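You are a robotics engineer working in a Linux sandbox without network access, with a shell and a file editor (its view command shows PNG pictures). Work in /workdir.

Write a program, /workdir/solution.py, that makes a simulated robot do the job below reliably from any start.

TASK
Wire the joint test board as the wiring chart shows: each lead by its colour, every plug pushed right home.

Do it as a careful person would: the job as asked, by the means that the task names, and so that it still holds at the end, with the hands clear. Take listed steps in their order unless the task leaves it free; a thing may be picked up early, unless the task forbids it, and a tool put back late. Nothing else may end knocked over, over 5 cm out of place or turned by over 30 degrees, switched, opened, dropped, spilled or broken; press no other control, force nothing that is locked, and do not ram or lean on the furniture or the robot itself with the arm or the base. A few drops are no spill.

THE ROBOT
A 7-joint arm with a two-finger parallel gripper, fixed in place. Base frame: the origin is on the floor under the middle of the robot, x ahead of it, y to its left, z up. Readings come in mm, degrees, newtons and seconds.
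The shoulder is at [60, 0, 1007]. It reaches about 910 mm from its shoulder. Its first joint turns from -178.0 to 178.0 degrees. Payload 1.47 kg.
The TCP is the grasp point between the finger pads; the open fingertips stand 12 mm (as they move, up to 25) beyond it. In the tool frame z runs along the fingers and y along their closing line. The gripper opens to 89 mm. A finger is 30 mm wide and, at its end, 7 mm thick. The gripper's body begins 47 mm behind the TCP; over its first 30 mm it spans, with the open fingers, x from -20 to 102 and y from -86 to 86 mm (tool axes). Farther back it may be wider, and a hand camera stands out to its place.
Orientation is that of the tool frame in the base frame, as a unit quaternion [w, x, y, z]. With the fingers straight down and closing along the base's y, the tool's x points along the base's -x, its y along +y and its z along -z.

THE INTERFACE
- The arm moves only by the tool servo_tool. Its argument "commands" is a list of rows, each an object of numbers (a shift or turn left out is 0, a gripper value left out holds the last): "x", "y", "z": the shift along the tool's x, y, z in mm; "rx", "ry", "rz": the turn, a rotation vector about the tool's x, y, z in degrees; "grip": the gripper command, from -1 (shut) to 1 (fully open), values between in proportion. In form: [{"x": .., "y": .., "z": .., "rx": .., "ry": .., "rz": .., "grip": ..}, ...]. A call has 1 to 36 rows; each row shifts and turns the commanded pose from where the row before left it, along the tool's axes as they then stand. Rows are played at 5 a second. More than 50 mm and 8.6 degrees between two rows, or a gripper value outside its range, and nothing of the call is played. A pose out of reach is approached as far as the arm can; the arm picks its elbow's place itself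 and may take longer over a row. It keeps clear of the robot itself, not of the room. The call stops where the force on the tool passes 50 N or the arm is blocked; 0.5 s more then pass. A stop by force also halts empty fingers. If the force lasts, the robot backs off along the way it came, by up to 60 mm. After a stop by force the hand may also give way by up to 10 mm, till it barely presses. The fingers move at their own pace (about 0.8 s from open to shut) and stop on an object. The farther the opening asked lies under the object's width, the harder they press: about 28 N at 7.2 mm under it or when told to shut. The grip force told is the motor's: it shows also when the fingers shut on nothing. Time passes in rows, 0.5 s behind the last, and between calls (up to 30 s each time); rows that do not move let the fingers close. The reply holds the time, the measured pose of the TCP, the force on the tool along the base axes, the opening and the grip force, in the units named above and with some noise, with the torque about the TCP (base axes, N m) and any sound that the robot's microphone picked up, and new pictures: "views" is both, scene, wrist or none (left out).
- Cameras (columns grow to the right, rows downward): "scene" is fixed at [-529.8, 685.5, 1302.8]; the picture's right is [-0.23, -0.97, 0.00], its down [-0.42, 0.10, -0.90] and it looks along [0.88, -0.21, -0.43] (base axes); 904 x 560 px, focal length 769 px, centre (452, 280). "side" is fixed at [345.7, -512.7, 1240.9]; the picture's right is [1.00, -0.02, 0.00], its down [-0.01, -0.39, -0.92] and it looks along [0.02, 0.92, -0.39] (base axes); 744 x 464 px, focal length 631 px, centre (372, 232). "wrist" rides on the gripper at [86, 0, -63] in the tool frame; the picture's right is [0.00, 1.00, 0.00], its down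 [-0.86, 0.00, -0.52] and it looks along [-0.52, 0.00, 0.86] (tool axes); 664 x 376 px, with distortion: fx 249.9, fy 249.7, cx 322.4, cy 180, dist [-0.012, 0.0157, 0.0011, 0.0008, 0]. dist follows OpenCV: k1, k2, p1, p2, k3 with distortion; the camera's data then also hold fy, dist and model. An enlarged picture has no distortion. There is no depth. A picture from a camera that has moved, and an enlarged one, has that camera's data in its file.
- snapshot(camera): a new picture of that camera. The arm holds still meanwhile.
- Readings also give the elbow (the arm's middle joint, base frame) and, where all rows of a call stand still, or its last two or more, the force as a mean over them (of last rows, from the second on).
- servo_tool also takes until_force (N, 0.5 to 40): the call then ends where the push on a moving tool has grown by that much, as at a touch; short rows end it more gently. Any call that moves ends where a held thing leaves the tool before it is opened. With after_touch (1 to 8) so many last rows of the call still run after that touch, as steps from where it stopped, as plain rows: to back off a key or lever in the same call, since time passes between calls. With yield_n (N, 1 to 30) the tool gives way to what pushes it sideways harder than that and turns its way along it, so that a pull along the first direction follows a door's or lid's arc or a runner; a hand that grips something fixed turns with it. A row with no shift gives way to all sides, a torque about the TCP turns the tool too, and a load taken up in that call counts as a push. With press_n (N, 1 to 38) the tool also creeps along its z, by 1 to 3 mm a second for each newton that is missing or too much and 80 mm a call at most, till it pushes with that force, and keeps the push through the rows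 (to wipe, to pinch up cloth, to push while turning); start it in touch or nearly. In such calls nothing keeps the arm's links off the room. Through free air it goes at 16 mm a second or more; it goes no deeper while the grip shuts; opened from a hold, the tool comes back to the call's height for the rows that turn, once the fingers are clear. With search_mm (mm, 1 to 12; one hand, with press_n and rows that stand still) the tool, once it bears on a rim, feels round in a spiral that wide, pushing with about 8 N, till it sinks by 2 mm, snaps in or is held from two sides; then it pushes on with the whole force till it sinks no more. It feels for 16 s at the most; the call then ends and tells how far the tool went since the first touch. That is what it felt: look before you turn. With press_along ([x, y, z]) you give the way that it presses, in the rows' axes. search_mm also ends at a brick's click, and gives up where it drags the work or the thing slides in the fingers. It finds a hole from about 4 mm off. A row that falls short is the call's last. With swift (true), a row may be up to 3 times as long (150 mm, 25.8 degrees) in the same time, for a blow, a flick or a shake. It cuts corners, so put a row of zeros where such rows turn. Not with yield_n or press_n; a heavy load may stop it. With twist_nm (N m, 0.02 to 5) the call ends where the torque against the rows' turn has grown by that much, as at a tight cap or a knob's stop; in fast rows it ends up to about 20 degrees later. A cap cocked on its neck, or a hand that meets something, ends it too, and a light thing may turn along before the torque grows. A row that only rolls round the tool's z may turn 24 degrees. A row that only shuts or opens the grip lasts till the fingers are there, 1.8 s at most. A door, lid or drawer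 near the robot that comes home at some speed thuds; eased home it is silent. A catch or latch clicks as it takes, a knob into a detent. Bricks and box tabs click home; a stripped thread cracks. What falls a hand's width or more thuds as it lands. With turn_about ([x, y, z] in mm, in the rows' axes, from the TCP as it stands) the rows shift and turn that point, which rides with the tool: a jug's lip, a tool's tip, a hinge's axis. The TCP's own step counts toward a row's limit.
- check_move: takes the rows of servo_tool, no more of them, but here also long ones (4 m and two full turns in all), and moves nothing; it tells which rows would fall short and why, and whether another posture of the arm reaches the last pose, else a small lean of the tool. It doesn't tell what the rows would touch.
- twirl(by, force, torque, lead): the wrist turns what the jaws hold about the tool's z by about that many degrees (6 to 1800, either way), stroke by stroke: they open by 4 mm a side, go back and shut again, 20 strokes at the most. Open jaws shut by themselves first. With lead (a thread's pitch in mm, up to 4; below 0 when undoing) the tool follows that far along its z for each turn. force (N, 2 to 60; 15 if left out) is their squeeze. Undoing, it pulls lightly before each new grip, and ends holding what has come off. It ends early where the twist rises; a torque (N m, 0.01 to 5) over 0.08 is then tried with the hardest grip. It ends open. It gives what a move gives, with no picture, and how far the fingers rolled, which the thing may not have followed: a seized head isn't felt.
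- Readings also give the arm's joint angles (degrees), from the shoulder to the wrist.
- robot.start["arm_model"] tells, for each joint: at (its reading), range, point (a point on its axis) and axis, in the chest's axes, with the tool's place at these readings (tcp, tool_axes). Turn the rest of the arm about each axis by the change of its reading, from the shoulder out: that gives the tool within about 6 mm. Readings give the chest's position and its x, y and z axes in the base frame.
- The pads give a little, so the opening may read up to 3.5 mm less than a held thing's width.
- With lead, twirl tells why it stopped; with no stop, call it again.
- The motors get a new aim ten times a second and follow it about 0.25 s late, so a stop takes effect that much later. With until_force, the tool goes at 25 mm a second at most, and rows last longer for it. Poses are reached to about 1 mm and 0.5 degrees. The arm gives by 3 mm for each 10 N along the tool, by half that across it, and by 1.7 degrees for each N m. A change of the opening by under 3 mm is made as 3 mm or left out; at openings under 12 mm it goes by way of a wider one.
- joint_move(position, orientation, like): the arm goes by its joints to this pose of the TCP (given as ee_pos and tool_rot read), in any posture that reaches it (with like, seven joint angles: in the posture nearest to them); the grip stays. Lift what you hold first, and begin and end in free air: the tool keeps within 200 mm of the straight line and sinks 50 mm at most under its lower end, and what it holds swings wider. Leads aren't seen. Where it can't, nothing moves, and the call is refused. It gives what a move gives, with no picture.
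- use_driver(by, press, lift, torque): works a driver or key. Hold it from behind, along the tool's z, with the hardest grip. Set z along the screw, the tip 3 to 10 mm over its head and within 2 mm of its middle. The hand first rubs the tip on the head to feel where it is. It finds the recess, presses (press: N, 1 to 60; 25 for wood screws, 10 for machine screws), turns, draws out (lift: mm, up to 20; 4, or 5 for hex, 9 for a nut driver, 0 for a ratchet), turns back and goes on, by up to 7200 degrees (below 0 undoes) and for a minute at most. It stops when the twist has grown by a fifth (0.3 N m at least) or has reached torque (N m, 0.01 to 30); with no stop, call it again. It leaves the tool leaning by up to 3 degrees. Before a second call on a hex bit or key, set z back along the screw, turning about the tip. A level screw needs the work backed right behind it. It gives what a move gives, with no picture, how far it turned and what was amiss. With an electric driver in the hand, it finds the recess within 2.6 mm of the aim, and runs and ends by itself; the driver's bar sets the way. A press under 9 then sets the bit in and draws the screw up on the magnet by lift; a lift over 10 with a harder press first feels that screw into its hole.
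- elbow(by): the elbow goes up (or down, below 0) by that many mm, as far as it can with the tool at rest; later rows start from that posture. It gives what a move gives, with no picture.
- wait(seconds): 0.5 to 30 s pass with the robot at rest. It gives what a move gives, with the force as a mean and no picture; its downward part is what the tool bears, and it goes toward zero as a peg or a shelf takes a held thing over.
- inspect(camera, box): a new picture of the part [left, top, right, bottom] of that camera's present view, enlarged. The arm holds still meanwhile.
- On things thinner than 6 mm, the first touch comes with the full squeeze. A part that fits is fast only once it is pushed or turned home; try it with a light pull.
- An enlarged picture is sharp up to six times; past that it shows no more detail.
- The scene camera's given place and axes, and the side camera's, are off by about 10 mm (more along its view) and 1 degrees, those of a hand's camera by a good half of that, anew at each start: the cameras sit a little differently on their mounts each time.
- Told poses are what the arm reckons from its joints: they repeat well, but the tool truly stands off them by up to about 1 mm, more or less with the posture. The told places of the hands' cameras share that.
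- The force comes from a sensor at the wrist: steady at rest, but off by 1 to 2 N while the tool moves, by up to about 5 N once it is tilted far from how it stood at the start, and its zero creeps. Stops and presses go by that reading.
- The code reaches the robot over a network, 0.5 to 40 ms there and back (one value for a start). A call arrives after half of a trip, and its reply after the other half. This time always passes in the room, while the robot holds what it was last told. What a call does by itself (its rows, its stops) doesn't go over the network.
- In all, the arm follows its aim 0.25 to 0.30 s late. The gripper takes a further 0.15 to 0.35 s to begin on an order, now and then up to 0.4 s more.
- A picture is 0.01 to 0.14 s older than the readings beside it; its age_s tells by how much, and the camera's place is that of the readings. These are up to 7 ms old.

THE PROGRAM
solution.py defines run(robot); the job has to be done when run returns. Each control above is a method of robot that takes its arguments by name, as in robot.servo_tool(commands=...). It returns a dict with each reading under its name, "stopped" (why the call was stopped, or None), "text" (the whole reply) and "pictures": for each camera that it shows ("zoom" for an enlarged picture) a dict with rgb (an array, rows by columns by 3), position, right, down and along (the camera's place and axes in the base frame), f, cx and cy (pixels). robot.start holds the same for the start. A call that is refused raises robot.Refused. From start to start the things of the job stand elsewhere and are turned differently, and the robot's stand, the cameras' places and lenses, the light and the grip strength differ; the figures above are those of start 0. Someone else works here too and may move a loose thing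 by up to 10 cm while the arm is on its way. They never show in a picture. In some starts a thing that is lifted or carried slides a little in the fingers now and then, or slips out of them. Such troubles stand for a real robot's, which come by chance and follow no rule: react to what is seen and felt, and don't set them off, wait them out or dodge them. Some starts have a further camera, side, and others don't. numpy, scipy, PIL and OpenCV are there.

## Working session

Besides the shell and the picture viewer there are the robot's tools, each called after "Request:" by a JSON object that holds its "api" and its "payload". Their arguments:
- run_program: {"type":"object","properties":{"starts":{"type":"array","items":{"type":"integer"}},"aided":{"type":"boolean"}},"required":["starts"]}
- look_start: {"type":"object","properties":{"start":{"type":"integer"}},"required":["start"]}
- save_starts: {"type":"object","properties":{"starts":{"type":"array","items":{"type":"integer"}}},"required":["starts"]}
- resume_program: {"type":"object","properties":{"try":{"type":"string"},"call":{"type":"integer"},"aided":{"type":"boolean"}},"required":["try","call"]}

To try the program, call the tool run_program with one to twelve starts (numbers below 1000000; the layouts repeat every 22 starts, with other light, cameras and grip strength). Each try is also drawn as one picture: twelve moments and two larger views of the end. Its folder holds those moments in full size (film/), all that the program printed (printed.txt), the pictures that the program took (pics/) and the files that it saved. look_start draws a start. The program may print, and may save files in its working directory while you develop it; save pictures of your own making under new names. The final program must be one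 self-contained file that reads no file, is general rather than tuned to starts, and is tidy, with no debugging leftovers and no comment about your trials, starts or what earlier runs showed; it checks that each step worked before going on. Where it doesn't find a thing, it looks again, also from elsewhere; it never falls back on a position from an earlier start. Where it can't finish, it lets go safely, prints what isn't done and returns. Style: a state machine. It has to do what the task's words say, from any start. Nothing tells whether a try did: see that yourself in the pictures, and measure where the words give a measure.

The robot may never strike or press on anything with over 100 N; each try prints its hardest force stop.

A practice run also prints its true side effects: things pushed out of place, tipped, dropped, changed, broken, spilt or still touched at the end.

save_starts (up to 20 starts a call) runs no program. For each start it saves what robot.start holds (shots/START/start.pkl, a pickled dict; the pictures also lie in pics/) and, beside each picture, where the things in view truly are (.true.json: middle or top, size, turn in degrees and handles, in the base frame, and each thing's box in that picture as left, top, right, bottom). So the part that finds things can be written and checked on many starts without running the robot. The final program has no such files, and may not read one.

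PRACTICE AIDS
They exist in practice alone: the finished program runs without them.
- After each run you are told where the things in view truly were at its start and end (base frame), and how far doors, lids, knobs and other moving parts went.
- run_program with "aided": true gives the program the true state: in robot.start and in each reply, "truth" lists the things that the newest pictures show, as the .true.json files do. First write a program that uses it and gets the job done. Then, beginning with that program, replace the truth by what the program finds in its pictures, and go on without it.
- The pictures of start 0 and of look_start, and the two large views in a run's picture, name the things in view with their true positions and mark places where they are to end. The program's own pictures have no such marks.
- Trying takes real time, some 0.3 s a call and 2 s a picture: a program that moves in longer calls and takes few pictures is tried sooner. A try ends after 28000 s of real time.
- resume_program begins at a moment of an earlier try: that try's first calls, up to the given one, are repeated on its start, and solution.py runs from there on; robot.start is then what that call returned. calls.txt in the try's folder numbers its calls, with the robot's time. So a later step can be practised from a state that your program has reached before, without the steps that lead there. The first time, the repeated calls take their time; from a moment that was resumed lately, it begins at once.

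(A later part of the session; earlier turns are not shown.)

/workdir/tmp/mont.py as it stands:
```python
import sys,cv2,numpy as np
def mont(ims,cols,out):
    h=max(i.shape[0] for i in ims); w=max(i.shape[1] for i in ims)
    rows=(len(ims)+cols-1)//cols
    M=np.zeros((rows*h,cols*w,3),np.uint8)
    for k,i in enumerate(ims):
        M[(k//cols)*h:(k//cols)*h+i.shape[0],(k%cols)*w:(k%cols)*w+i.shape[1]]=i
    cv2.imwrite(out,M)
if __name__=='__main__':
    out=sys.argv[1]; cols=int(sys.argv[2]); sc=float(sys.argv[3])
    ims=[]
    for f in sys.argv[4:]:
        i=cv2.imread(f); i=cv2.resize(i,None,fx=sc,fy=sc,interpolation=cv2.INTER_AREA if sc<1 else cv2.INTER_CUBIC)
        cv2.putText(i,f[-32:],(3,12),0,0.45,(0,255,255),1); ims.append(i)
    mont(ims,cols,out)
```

Request:
{"api": "run_program", "payload": {"starts": [1100,1323,1546,1769,1992,2216,2440,2664,2888,3112,3336,3559]}}

```text
start 1100: the program ran to its end; ended at 610 s after 321 calls; force stops 0; side effects: none; picture: runs/043_start1100/film.png
truly, at the start (base frame, mm): red lead middle [560.0, 231.0, 761.0]; red plug middle [474.0, 182.0, 765.0], turned -46.0 degrees; red plug middle [508.0, 147.0, 765.0], turned -46.0 degrees; grey lead middle [430.0, 367.0, 761.0]; grey plug middle [343.0, 316.0, 765.0], turned -46.0 degrees; grey plug middle [376.0, 282.0, 765.0], turned -46.0 degrees; yellow lead middle [495.0, 299.0, 761.0]; yellow plug middle [408.0, 248.0, 765.0], turned -46.0 degrees; yellow plug middle [441.0, 214.0, 765.0], turned -46.0 degrees; blue lead middle [625.0, 164.0, 761.0]; blue plug middle [538.0, 113.0, 765.0], turned -46.0 degrees; blue plug middle [571.0, 78.0, 765.0], turned -46.0 degrees; kitting board middle [505.0, 244.0, 754.0], turned -46.0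 degrees
truly, at the end (base frame, mm): red lead middle [132.0, 560.0, 902.0]; red plug middle [116.0, 502.0, 807.0], turned -34.0 degrees; red plug middle [161.0, 592.0, 819.0], turned 27.0 degrees; grey lead middle [205.0, 541.0, 826.0]; grey plug middle [167.0, 484.0, 805.0], turned -20.0 degrees; grey plug middle [248.0, 561.0, 817.0], turned -20.0 degrees; yellow lead middle [267.0, 478.0, 887.0]; yellow plug middle [276.0, 446.0, 805.0], turned -64.0 degrees; yellow plug middle [218.0, 466.0, 805.0], turned 11.0 degrees; blue lead middle [317.0, 492.0, 898.0]; blue plug middle [320.0, 430.0, 805.0], turned -19.0 degrees; blue plug middle [336.0, 530.0, 805.0], turned 129.0 degrees; joint test board middle [232.0, 514.0, 777.0], turned -19.0 degrees
truly, parts that move: test lamp switch turns from -7 (shut) to 7 (open) degrees: 7 at the start, 7 to 7 on the way, 7 at the end; tracker power switch turns from -7 (shut) to 7 (open) degrees: -7 at the start, -7 to -7 on the way, -7 at the end; log key slides from 0 (shut) to 5 (open) mm: -0 at the start, -0 to -0 on the way, -0 at the end

start 1323: the program ran to its end; ended at 623 s after 328 calls; force stops 0; side effects: none; picture: runs/043_start1323/film.png
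truly, at the start (base frame, mm): red lead middle [619.0, 274.0, 761.0]; red plug middle [530.0, 233.0, 765.0], turned -51.0 degrees; red plug middle [560.0, 195.0, 765.0], turned -51.0 degrees; grey lead middle [501.0, 421.0, 761.0]; grey plug middle [410.0, 378.0, 765.0], turned -51.0 degrees; grey plug middle [440.0, 340.0, 765.0], turned -51.0 degrees; yellow lead middle [560.0, 347.0, 761.0]; yellow plug middle [469.0, 304.0, 765.0], turned -51.0 degrees; yellow plug middle [499.0, 267.0, 765.0], turned -51.0 degrees; blue lead middle [679.0, 202.0, 761.0]; blue plug middle [587.0, 158.0, 765.0], turned -51.0 degrees; blue plug middle [617.0, 121.0, 765.0], turned -51.0 degrees; kitting board middle [566.0, 292.0, 754.0], turned -51.0 degrees; joint test board middle [263.0, 572.0, 777.0], turned -44.0 degrees
truly, at the end (base frame, mm): red lead middle [189.0, 658.0, 902.0]; red plug middle [152.0, 610.0, 807.0], turned -45.0 degrees; red plug middle [231.0, 673.0, 819.0], turned 17.0 degrees; grey lead middle [251.0, 610.0, 823.0]; grey plug middle [191.0, 572.0, 805.0], turned -45.0 degrees; grey plug middle [298.0, 608.0, 817.0], turned -45.0 degrees; yellow lead middle [275.0, 527.0, 890.0]; yellow plug middle [275.0, 491.0, 805.0], turned -60.0 degrees; yellow plug middle [230.0, 534.0, 805.0], turned -46.0 degrees; blue lead middle [321.0, 527.0, 889.0]; blue plug middle [308.0, 459.0, 805.0], turned -60.0 degrees; blue plug middle [365.0, 543.0, 805.0], turned 108.0 degrees; joint test board middle [263.0, 572.0, 777.0], turned -44.0 degrees
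truly, parts that move: test lamp switch turns from -7 (shut) to 7 (open) degrees: 7 at the start, 7 to 7 on the way, 7 at the end; tracker power switch turns from -7 (shut) to 7 (open) degrees: -7 at the start, -7 to -7 on the way, -7 at the end

start 1546: the program ran to its end; ended at 654 s after 321 calls; force stops 0; side effects: none; picture: runs/043_start1546/film.png
truly, at the start (base frame, mm): red lead middle [638.0, 270.0, 761.0]; red plug middle [556.0, 216.0, 765.0], turned -42.0 degrees; red plug middle [591.0, 184.0, 765.0], turned -43.0 degrees; grey lead middle [500.0, 398.0, 761.0]; grey plug middle [416.0, 342.0, 765.0], turned -42.0 degrees; grey plug middle [452.0, 309.0, 765.0], turned -43.0 degrees; yellow lead middle [569.0, 334.0, 761.0]; yellow plug middle [485.0, 278.0, 765.0], turned -42.0 degrees; yellow plug middle [521.0, 246.0, 765.0], turned -43.0 degrees; blue lead middle [708.0, 207.0, 761.0]; blue plug middle [624.0, 151.0, 765.0], turned -42.0 degrees; blue plug middle [659.0, 119.0, 765.0], turned -43.0 degrees; kitting board middle [583.0, 280.0, 754.0], turned -42.0 degrees; joint test board middle [300.0, 545.0, 777.0], turned -39.0 degrees
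truly, at the end (base frame, mm): red lead middle [216.0, 631.0, 898.0]; red plug middle [186.0, 572.0, 807.0], turned -40.0 degrees; red plug middle [259.0, 643.0, 819.0], turned 6.0 degrees; grey lead middle [292.0, 548.0, 831.0]; grey plug middle [228.0, 538.0, 805.0], turned -40.0 degrees; grey plug middle [331.0, 584.0, 817.0], turned -39.0 degrees; yellow lead middle [318.0, 499.0, 890.0]; yellow plug middle [319.0, 466.0, 805.0], turned -69.0 degrees; yellow plug middle [270.0, 505.0, 805.0], turned -54.0 degrees; blue lead middle [373.0, 496.0, 897.0]; blue plug middle [355.0, 437.0, 805.0], turned -54.0 degrees; blue plug middle [404.0, 526.0, 805.0], turned 112.0 degrees; joint test board middle [300.0, 545.0, 777.0], turned -39.0 degrees
truly, parts that move: test lamp switch turns from -7 (shut) to 7 (open) degrees: 7 at the start, 7 to 7 on the way, 7 at the end; tracker power switch turns from -7 (shut) to 7 (open) degrees: -7 at the start, -7 to -7 on the way, -7 at the end; log key slides from 0 (shut) to 5 (open) mm: -0 at the start, -0 to -0 on the way, -0 at the end

start 1769: the program ran to its end; ended at 618 s after 323 calls; force stops 0; side effects: none; picture: runs/043_start1769/film.png
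truly, at the start (base frame, mm): red lead middle [570.0, 180.0, 761.0]; red plug middle [484.0, 131.0, 765.0], turned -46.0 degrees; red plug middle [518.0, 97.0, 765.0], turned -46.0 degrees; grey lead middle [440.0, 316.0, 761.0]; grey plug middle [353.0, 266.0, 765.0], turned -46.0 degrees; grey plug middle [386.0, 231.0, 765.0], turned -46.0 degrees; yellow lead middle [505.0, 248.0, 761.0]; yellow plug middle [418.0, 197.0, 765.0], turned -46.0 degrees; yellow plug middle [451.0, 163.0, 765.0], turned -46.0 degrees; blue lead middle [636.0, 113.0, 761.0]; blue plug middle [548.0, 62.0, 765.0], turned -46.0 degrees; blue plug middle [581.0, 27.0, 765.0], turned -46.0 degrees; kitting board middle [516.0, 193.0, 754.0], turned -46.0 degrees; violet test lamp cord middle [685.0, 357.0, 756.0]; violet test lamp plug middle [813.0, 163.0, 825.0], turned -135.0 degrees
truly, at the end (base frame, mm): red lead middle [235.0, 608.0, 902.0]; red plug middle [185.0, 574.0, 807.0], turned -76.0 degrees; red plug middle [278.0, 614.0, 819.0], turned 16.0 degrees; grey lead middle [265.0, 539.0, 838.0]; grey plug middle [213.0, 528.0, 805.0], turned -60.0 degrees; grey plug middle [325.0, 535.0, 817.0], turned -60.0 degrees; yellow lead middle [282.0, 460.0, 890.0]; yellow plug middle [272.0, 428.0, 805.0], turned -74.0 degrees; yellow plug middle [241.0, 481.0, 805.0], turned -59.0 degrees; blue lead middle [328.0, 448.0, 891.0]; blue plug middle [296.0, 388.0, 805.0], turned -75.0 degrees; blue plug middle [373.0, 454.0, 805.0], turned 93.0 degrees; joint test board middle [282.0, 509.0, 777.0], turned -59.0 degrees; wiring chart middle [343.0, 797.0, 883.0], turned -45.0 degrees
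truly, parts that move: test lamp switch turns from -7 (shut) to 7 (open) degrees: 7 at the start, 7 to 7 on the way, 7 at the end; tracker power switch turns from -7 (shut) to 7 (open) degrees: -7 at the start, -7 to -7 on the way, -7 at the end

start 1992: the program ran to its end; ended at 647 s after 349 calls; force stops 0; side effects: none; picture: runs/043_start1992/film.png
truly, at the start (base frame, mm): red lead middle [458.0, 278.0, 761.0]; red plug middle [375.0, 226.0, 765.0], turned -44.0 degrees; red plug middle [409.0, 192.0, 765.0], turned -44.0 degrees; grey lead middle [323.0, 409.0, 761.0]; grey plug middle [238.0, 355.0, 765.0], turned -44.0 degrees; grey plug middle [273.0, 321.0, 765.0], turned -44.0 degrees; yellow lead middle [391.0, 343.0, 761.0]; yellow plug middle [306.0, 289.0, 765.0], turned -44.0 degrees; yellow plug middle [340.0, 256.0, 765.0], turned -44.0 degrees; blue lead middle [527.0, 213.0, 761.0]; blue plug middle [441.0, 159.0, 765.0], turned -44.0 degrees; blue plug middle [476.0, 126.0, 765.0], turned -44.0 degrees; kitting board middle [404.0, 289.0, 754.0], turned -44.0 degrees; violet test lamp cord middle [544.0, 428.0, 756.0]; violet test lamp plug middle [672.0, 234.0, 825.0], turned -135.0 degrees; marker tracker plug middle [753.0, 315.0, 825.0], turned -135.0 degrees
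truly, at the end (base frame, mm): red lead middle [84.0, 699.0, 900.0]; red plug middle [29.0, 666.0, 807.0], turned -70.0 degrees; red plug middle [127.0, 691.0, 819.0], turned -23.0 degrees; grey lead middle [120.0, 639.0, 863.0]; grey plug middle [49.0, 616.0, 805.0], turned -70.0 degrees; grey plug middle [161.0, 605.0, 817.0], turned -70.0 degrees; yellow lead middle [109.0, 542.0, 888.0]; yellow plug middle [92.0, 507.0, 805.0], turned -69.0 degrees; yellow plug middle [69.0, 565.0, 805.0], turned -69.0 degrees; blue lead middle [155.0, 517.0, 892.0]; blue plug middle [109.0, 465.0, 805.0], turned -84.0 degrees; blue plug middle [196.0, 518.0, 805.0], turned 11.0 degrees; joint test board middle [115.0, 586.0, 777.0], turned -68.0 degrees
truly, parts that move: test lamp switch turns from -7 (shut) to 7 (open) degrees: 7 at the start, 7 to 7 on the way, 7 at the end; tracker power switch turns from -7 (shut) to 7 (open) degrees: -7 at the start, -7 to -7 on the way, -7 at the end

start 2216: the program ran to its end; ended at 643 s after 323 calls; force stops 0; side effects: none; picture: runs/043_start2216/film.png
truly, at the start (base frame, mm): red lead middle [618.0, 244.0, 761.0]; red plug middle [533.0, 194.0, 765.0], turned -45.0 degrees; red plug middle [567.0, 160.0, 765.0], turned -45.0 degrees; grey lead middle [486.0, 379.0, 761.0]; grey plug middle [400.0, 327.0, 765.0], turned -45.0 degrees; grey plug middle [434.0, 293.0, 765.0], turned -45.0 degrees; yellow lead middle [552.0, 311.0, 761.0]; yellow plug middle [466.0, 260.0, 765.0], turned -45.0 degrees; yellow plug middle [499.0, 226.0, 765.0], turned -45.0 degrees; blue lead middle [685.0, 178.0, 761.0]; blue plug middle [598.0, 126.0, 765.0], turned -45.0 degrees; blue plug middle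 [631.0, 92.0, 765.0], turned -45.0 degrees; kitting board middle [564.0, 257.0, 754.0], turned -45.0 degrees
truly, at the end (base frame, mm): red lead middle [215.0, 584.0, 902.0]; red plug middle [191.0, 530.0, 807.0], turned -53.0 degrees; red plug middle [241.0, 618.0, 819.0], turned 23.0 degrees; grey lead middle [282.0, 565.0, 824.0]; grey plug middle [241.0, 510.0, 805.0], turned -22.0 degrees; grey plug middle [326.0, 582.0, 817.0], turned -23.0 degrees; yellow lead middle [340.0, 491.0, 890.0]; yellow plug middle [349.0, 465.0, 805.0], turned -68.0 degrees; yellow plug middle [291.0, 489.0, 805.0], turned 8.0 degrees; blue lead middle [385.0, 513.0, 895.0]; blue plug middle [392.0, 448.0, 805.0], turned -22.0 degrees; blue plug middle [413.0, 548.0, 805.0], turned 131.0 degrees; joint test board middle [308.0, 536.0, 777.0], turned -22.0 degrees; wiring chart middle [381.0, 834.0, 883.0], turned -45.0 degrees
truly, parts that move: test lamp switch turns from -7 (shut) to 7 (open) degrees: 7 at the start, 7 to 7 on the way, 7 at the end; tracker power switch turns from -7 (shut) to 7 (open) degrees: -7 at the start, -7 to -7 on the way, -7 at the end; log key slides from 0 (shut) to 5 (open) mm: -0 at the start, -0 to -0 on the way, -0 at the end

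start 2440: the program ran to its end; ended at 627 s after 326 calls; force stops 0; side effects: none; picture: runs/043_start2440/film.png
truly, at the start (base frame, mm): red lead middle [649.0, 223.0, 761.0]; red plug middle [559.0, 182.0, 765.0], turned -51.0 degrees; red plug middle [590.0, 145.0, 765.0], turned -51.0 degrees; grey lead middle [532.0, 370.0, 761.0]; grey plug middle [440.0, 327.0, 765.0], turned -51.0 degrees; grey plug middle [470.0, 290.0, 765.0], turned -51.0 degrees; yellow lead middle [590.0, 297.0, 761.0]; yellow plug middle [499.0, 254.0, 765.0], turned -51.0 degrees; yellow plug middle [529.0, 217.0, 765.0], turned -51.0 degrees; blue lead middle [708.0, 150.0, 761.0]; blue plug middle [617.0, 108.0, 765.0], turned -51.0 degrees; blue plug middle [647.0, 70.0, 765.0], turned -51.0 degrees; joint test board middle [330.0, 563.0, 777.0], turned -60.0 degrees
truly, at the end (base frame, mm): red lead middle [283.0, 665.0, 902.0]; red plug middle [234.0, 629.0, 807.0], turned -75.0 degrees; red plug middle [327.0, 668.0, 819.0], turned 18.0 degrees; grey lead middle [331.0, 613.0, 839.0]; grey plug middle [261.0, 583.0, 805.0], turned -61.0 degrees; grey plug middle [373.0, 588.0, 817.0], turned -61.0 degrees; yellow lead middle [330.0, 522.0, 887.0]; yellow plug middle [319.0, 482.0, 805.0], turned -59.0 degrees; yellow plug middle [288.0, 536.0, 805.0], turned -60.0 degrees; blue lead middle [371.0, 509.0, 884.0]; blue plug middle [341.0, 442.0, 805.0], turned -74.0 degrees; blue plug middle [419.0, 507.0, 805.0], turned 92.0 degrees; joint test board middle [330.0, 563.0, 777.0], turned -60.0 degrees
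truly, parts that move: test lamp switch turns from -7 (shut) to 7 (open) degrees: 7 at the start, 7 to 7 on the way, 7 at the end

start 2664: the program ran to its end; ended at 648 s after 326 calls; force stops 0; side effects: none; picture: runs/043_start2664/film.png
truly, at the start (base frame, mm): red lead middle [675.0, 293.0, 761.0]; red plug middle [591.0, 241.0, 765.0], turned -44.0 degrees; red plug middle [626.0, 208.0, 765.0], turned -44.0 degrees; grey lead middle [541.0, 425.0, 761.0]; grey plug middle [456.0, 372.0, 765.0], turned -44.0 degrees; grey plug middle [490.0, 338.0, 765.0], turned -44.0 degrees; yellow lead middle [608.0, 359.0, 761.0]; yellow plug middle [522.0, 306.0, 765.0], turned -44.0 degrees; yellow plug middle [557.0, 272.0, 765.0], turned -44.0 degrees; blue lead middle [743.0, 228.0, 761.0]; blue plug middle [657.0, 174.0, 765.0], turned -44.0 degrees; blue plug middle [691.0, 141.0, 765.0], turned -44.0 degrees; kitting board middle [620.0, 304.0, 754.0], turned -44.0 degrees; joint test board middle [346.0, 564.0, 777.0], turned -42.0 degrees
truly, at the end (base frame, mm): red lead middle [272.0, 645.0, 902.0]; red plug middle [234.0, 597.0, 807.0], turned -59.0 degrees; red plug middle [310.0, 663.0, 819.0], turned 4.0 degrees; grey lead middle [324.0, 592.0, 830.0]; grey plug middle [275.0, 561.0, 805.0], turned -42.0 degrees; grey plug middle [379.0, 602.0, 817.0], turned -43.0 degrees; yellow lead middle [360.0, 511.0, 892.0]; yellow plug middle [362.0, 484.0, 805.0], turned -71.0 degrees; yellow plug middle [315.0, 525.0, 805.0], turned -58.0 degrees; blue lead middle [405.0, 526.0, 886.0]; blue plug middle [396.0, 453.0, 805.0], turned -57.0 degrees; blue plug middle [449.0, 540.0, 805.0], turned 109.0 degrees; joint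 test board middle [346.0, 564.0, 777.0], turned -42.0 degrees
truly, parts that move: test lamp switch turns from -7 (shut) to 7 (open) degrees: 7 at the start, 7 to 7 on the way, 7 at the end; tracker power switch turns from -7 (shut) to 7 (open) degrees: -7 at the start, -7 to -7 on the way, -7 at the end

start 2888: the program ran to its end; ended at 661 s after 321 calls; force stops 0; side effects: none; picture: runs/043_start2888/film.png
truly, at the start (base frame, mm): red lead middle [638.0, 270.0, 761.0]; red plug middle [556.0, 216.0, 765.0], turned -42.0 degrees; red plug middle [591.0, 184.0, 765.0], turned -43.0 degrees; grey lead middle [500.0, 398.0, 761.0]; grey plug middle [416.0, 342.0, 765.0], turned -42.0 degrees; grey plug middle [452.0, 309.0, 765.0], turned -43.0 degrees; yellow lead middle [569.0, 334.0, 761.0]; yellow plug middle [485.0, 278.0, 765.0], turned -42.0 degrees; yellow plug middle [521.0, 246.0, 765.0], turned -43.0 degrees; blue lead middle [708.0, 207.0, 761.0]; blue plug middle [624.0, 151.0, 765.0], turned -42.0 degrees; blue plug middle [659.0, 119.0, 765.0], turned -43.0 degrees; joint test board middle [300.0, 545.0, 777.0], turned -39.0 degrees
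truly, at the end (base frame, mm): red lead middle [214.0, 632.0, 897.0]; red plug middle [186.0, 572.0, 807.0], turned -33.0 degrees; red plug middle [259.0, 643.0, 819.0], turned 6.0 degrees; grey lead middle [292.0, 547.0, 830.0]; grey plug middle [228.0, 538.0, 805.0], turned -38.0 degrees; grey plug middle [331.0, 584.0, 817.0], turned -39.0 degrees; yellow lead middle [315.0, 491.0, 892.0]; yellow plug middle [319.0, 466.0, 805.0], turned -69.0 degrees; yellow plug middle [270.0, 505.0, 805.0], turned -51.0 degrees; blue lead middle [362.0, 508.0, 888.0]; blue plug middle [355.0, 437.0, 805.0], turned -54.0 degrees; blue plug middle [404.0, 526.0, 805.0], turned 111.0 degrees; joint test board middle [300.0, 545.0, 777.0], turned -39.0 degrees
truly, parts that move: test lamp switch turns from -7 (shut) to 7 (open) degrees: 7 at the start, 7 to 7 on the way, 7 at the end; tracker power switch turns from -7 (shut) to 7 (open) degrees: -7 at the start, -7 to -7 on the way, -7 at the end; log key slides from 0 (shut) to 5 (open) mm: -0 at the start, -0 to -0 on the way, -0 at the end

start 3112: the program ran to its end; ended at 612 s after 321 calls; force stops 0; side effects: none; picture: runs/043_start3112/film.png
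truly, at the start (base frame, mm): red lead middle [607.0, 254.0, 761.0]; red plug middle [525.0, 200.0, 765.0], turned -43.0 degrees; red plug middle [560.0, 168.0, 765.0], turned -43.0 degrees; grey lead middle [470.0, 382.0, 761.0]; grey plug middle [386.0, 326.0, 765.0], turned -43.0 degrees; grey plug middle [421.0, 294.0, 765.0], turned -43.0 degrees; yellow lead middle [538.0, 318.0, 761.0]; yellow plug middle [454.0, 262.0, 765.0], turned -43.0 degrees; yellow plug middle [490.0, 230.0, 765.0], turned -43.0 degrees; blue lead middle [677.0, 191.0, 761.0]; blue plug middle [593.0, 135.0, 765.0], turned -43.0 degrees; blue plug middle [628.0, 102.0, 765.0], turned -43.0 degrees; joint test board middle [311.0, 545.0, 777.0], turned -39.0 degrees
truly, at the end (base frame, mm): red lead middle [232.0, 621.0, 902.0]; red plug middle [197.0, 572.0, 807.0], turned -55.0 degrees; red plug middle [270.0, 642.0, 819.0], turned 7.0 degrees; grey lead middle [304.0, 548.0, 831.0]; grey plug middle [240.0, 538.0, 805.0], turned -38.0 degrees; grey plug middle [342.0, 584.0, 817.0], turned -40.0 degrees; yellow lead middle [327.0, 486.0, 892.0]; yellow plug middle [330.0, 465.0, 805.0], turned -69.0 degrees; yellow plug middle [282.0, 504.0, 805.0], turned -52.0 degrees; blue lead middle [373.0, 506.0, 888.0]; blue plug middle [366.0, 436.0, 805.0], turned -53.0 degrees; blue plug middle [415.0, 525.0, 805.0], turned 112.0 degrees; joint test board middle [311.0, 545.0, 777.0], turned -39.0 degrees
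truly, parts that move: test lamp switch turns from -7 (shut) to 7 (open) degrees: 7 at the start, 7 to 7 on the way, 7 at the end; tracker power switch turns from -7 (shut) to 7 (open) degrees: -7 at the start, -7 to -7 on the way, -7 at the end; log key slides from 0 (shut) to 5 (open) mm: -0 at the start, -0 to -0 on the way, -0 at the end

start 3336: the program ran to its end; ended at 650 s after 343 calls; force stops 0; side effects: none; picture: runs/043_start3336/film.png
truly, at the start (base frame, mm): red lead middle [691.0, 286.0, 761.0]; red plug middle [606.0, 236.0, 765.0], turned -45.0 degrees; red plug middle [640.0, 202.0, 765.0], turned -45.0 degrees; grey lead middle [559.0, 420.0, 761.0]; grey plug middle [473.0, 368.0, 765.0], turned -45.0 degrees; grey plug middle [506.0, 334.0, 765.0], turned -45.0 degrees; yellow lead middle [625.0, 353.0, 761.0]; yellow plug middle [538.0, 301.0, 765.0], turned -45.0 degrees; yellow plug middle [572.0, 267.0, 765.0], turned -45.0 degrees; blue lead middle [758.0, 220.0, 761.0]; blue plug middle [671.0, 168.0, 765.0], turned -45.0 degrees; blue plug middle [705.0, 134.0, 765.0], turned -45.0 degrees; kitting board middle [636.0, 298.0, 754.0], turned -45.0 degrees; joint test board middle [358.0, 599.0, 777.0], turned -43.0 degrees
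truly, at the end (base frame, mm): red lead middle [285.0, 680.0, 902.0]; red plug middle [246.0, 634.0, 807.0], turned -60.0 degrees; red plug middle [324.0, 698.0, 819.0], turned 3.0 degrees; grey lead middle [342.0, 648.0, 839.0]; grey plug middle [286.0, 597.0, 805.0], turned -43.0 degrees; grey plug middle [392.0, 635.0, 817.0], turned -44.0 degrees; yellow lead middle [373.0, 548.0, 891.0]; yellow plug middle [372.0, 518.0, 805.0], turned -73.0 degrees; yellow plug middle [326.0, 560.0, 805.0], turned -59.0 degrees; blue lead middle [409.0, 562.0, 878.0]; blue plug middle [406.0, 487.0, 805.0], turned -57.0 degrees; blue plug middle [461.0, 572.0, 805.0], turned 108.0 degrees; joint test board middle [358.0, 599.0, 777.0], turned -43.0 degrees; wiring chart middle [452.0, 905.0, 883.0], turned -45.0 degrees
truly, parts that move: test lamp switch turns from -7 (shut) to 7 (open) degrees: 7 at the start, 7 to 7 on the way, 7 at the end; tracker power switch turns from -7 (shut) to 7 (open) degrees: -7 at the start, -7 to -7 on the way, -7 at the end

start 3559: the program ran to its end; ended at 713 s after 366 calls; force stops 0; side effects: none; picture: runs/043_start3559/film.png
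truly, at the start (base frame, mm): red lead middle [639.0, 268.0, 761.0]; red plug middle [553.0, 219.0, 765.0], turned -46.0 degrees; red plug middle [587.0, 184.0, 765.0], turned -46.0 degrees; grey lead middle [509.0, 403.0, 761.0]; grey plug middle [422.0, 353.0, 765.0], turned -46.0 degrees; grey plug middle [455.0, 318.0, 765.0], turned -46.0 degrees; yellow lead middle [573.0, 335.0, 761.0]; yellow plug middle [486.0, 285.0, 765.0], turned -46.0 degrees; yellow plug middle [520.0, 250.0, 765.0], turned -46.0 degrees; blue lead middle [704.0, 200.0, 761.0]; blue plug middle [617.0, 149.0, 765.0], turned -46.0 degrees; blue plug middle [650.0, 115.0, 765.0], turned -46.0 degrees
truly, at the end (base frame, mm): red lead middle [265.0, 640.0, 898.0]; red plug middle [227.0, 587.0, 807.0], turned -49.0 degrees; red plug middle [309.0, 645.0, 819.0], turned -2.0 degrees; grey lead middle [320.0, 593.0, 862.0]; grey plug middle [263.0, 547.0, 805.0], turned -48.0 degrees; grey plug middle [372.0, 576.0, 817.0], turned -48.0 degrees; yellow lead middle [343.0, 493.0, 891.0]; yellow plug middle [342.0, 461.0, 805.0], turned -63.0 degrees; yellow plug middle [300.0, 507.0, 805.0], turned -64.0 degrees; blue lead middle [394.0, 490.0, 893.0]; blue plug middle [373.0, 426.0, 805.0], turned -62.0 degrees; blue plug middle [435.0, 507.0, 805.0], turned 103.0 degrees; joint test board middle [335.0, 542.0, 777.0], turned -48.0 degrees
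truly, parts that move: test lamp switch turns from -7 (shut) to 7 (open) degrees: 7 at the start, 7 to 7 on the way, 7 at the end; tracker power switch turns from -7 (shut) to 7 (open) degrees: -7 at the start, -7 to -7 on the way, -7 at the end
```

```bash
cd /workdir/runs; ls 043_start1100 043_start1100/film | head -30; ls 043_start1100/pics | tail -4; cat 043_start*/printed.txt | head; cd ../tmp; python3 - <<'EOF'
import glob,cv2,numpy as np
from mont import mont
ims=[]
for r in sorted(glob.glob('/workdir/runs/043_*')):
    p=sorted(glob.glob(r+'/pics/*zoom*.png'))[-1]; im=cv2.imread(p).astype(float); im=np.clip(im*215/np.percentile(im,90),0,255).astype(np.uint8)
    im=cv2.resize(im,(500,283),interpolation=cv2.INTER_AREA); cv2.putText(im,r.split('_')[-1],(3,14),0,0.5,(200,0,200),1); ims.append(im)
mont(ims,3,'/workdir/tmp/m1.png')
EOF
```

```text
043_start1100:
calls.txt
film
film.png
pics
printed.txt
solution.py

043_start1100/film:
00_0s.png
01_17s.png
02_50s.png
03_81s.png
04_109s.png
05_141s.png
06_190s.png
07_248s.png
08_311s.png
09_387s.png
10_515s.png
11_610s.png
361_zoom.json
361_zoom.png
364_zoom.json
364_zoom.png
```

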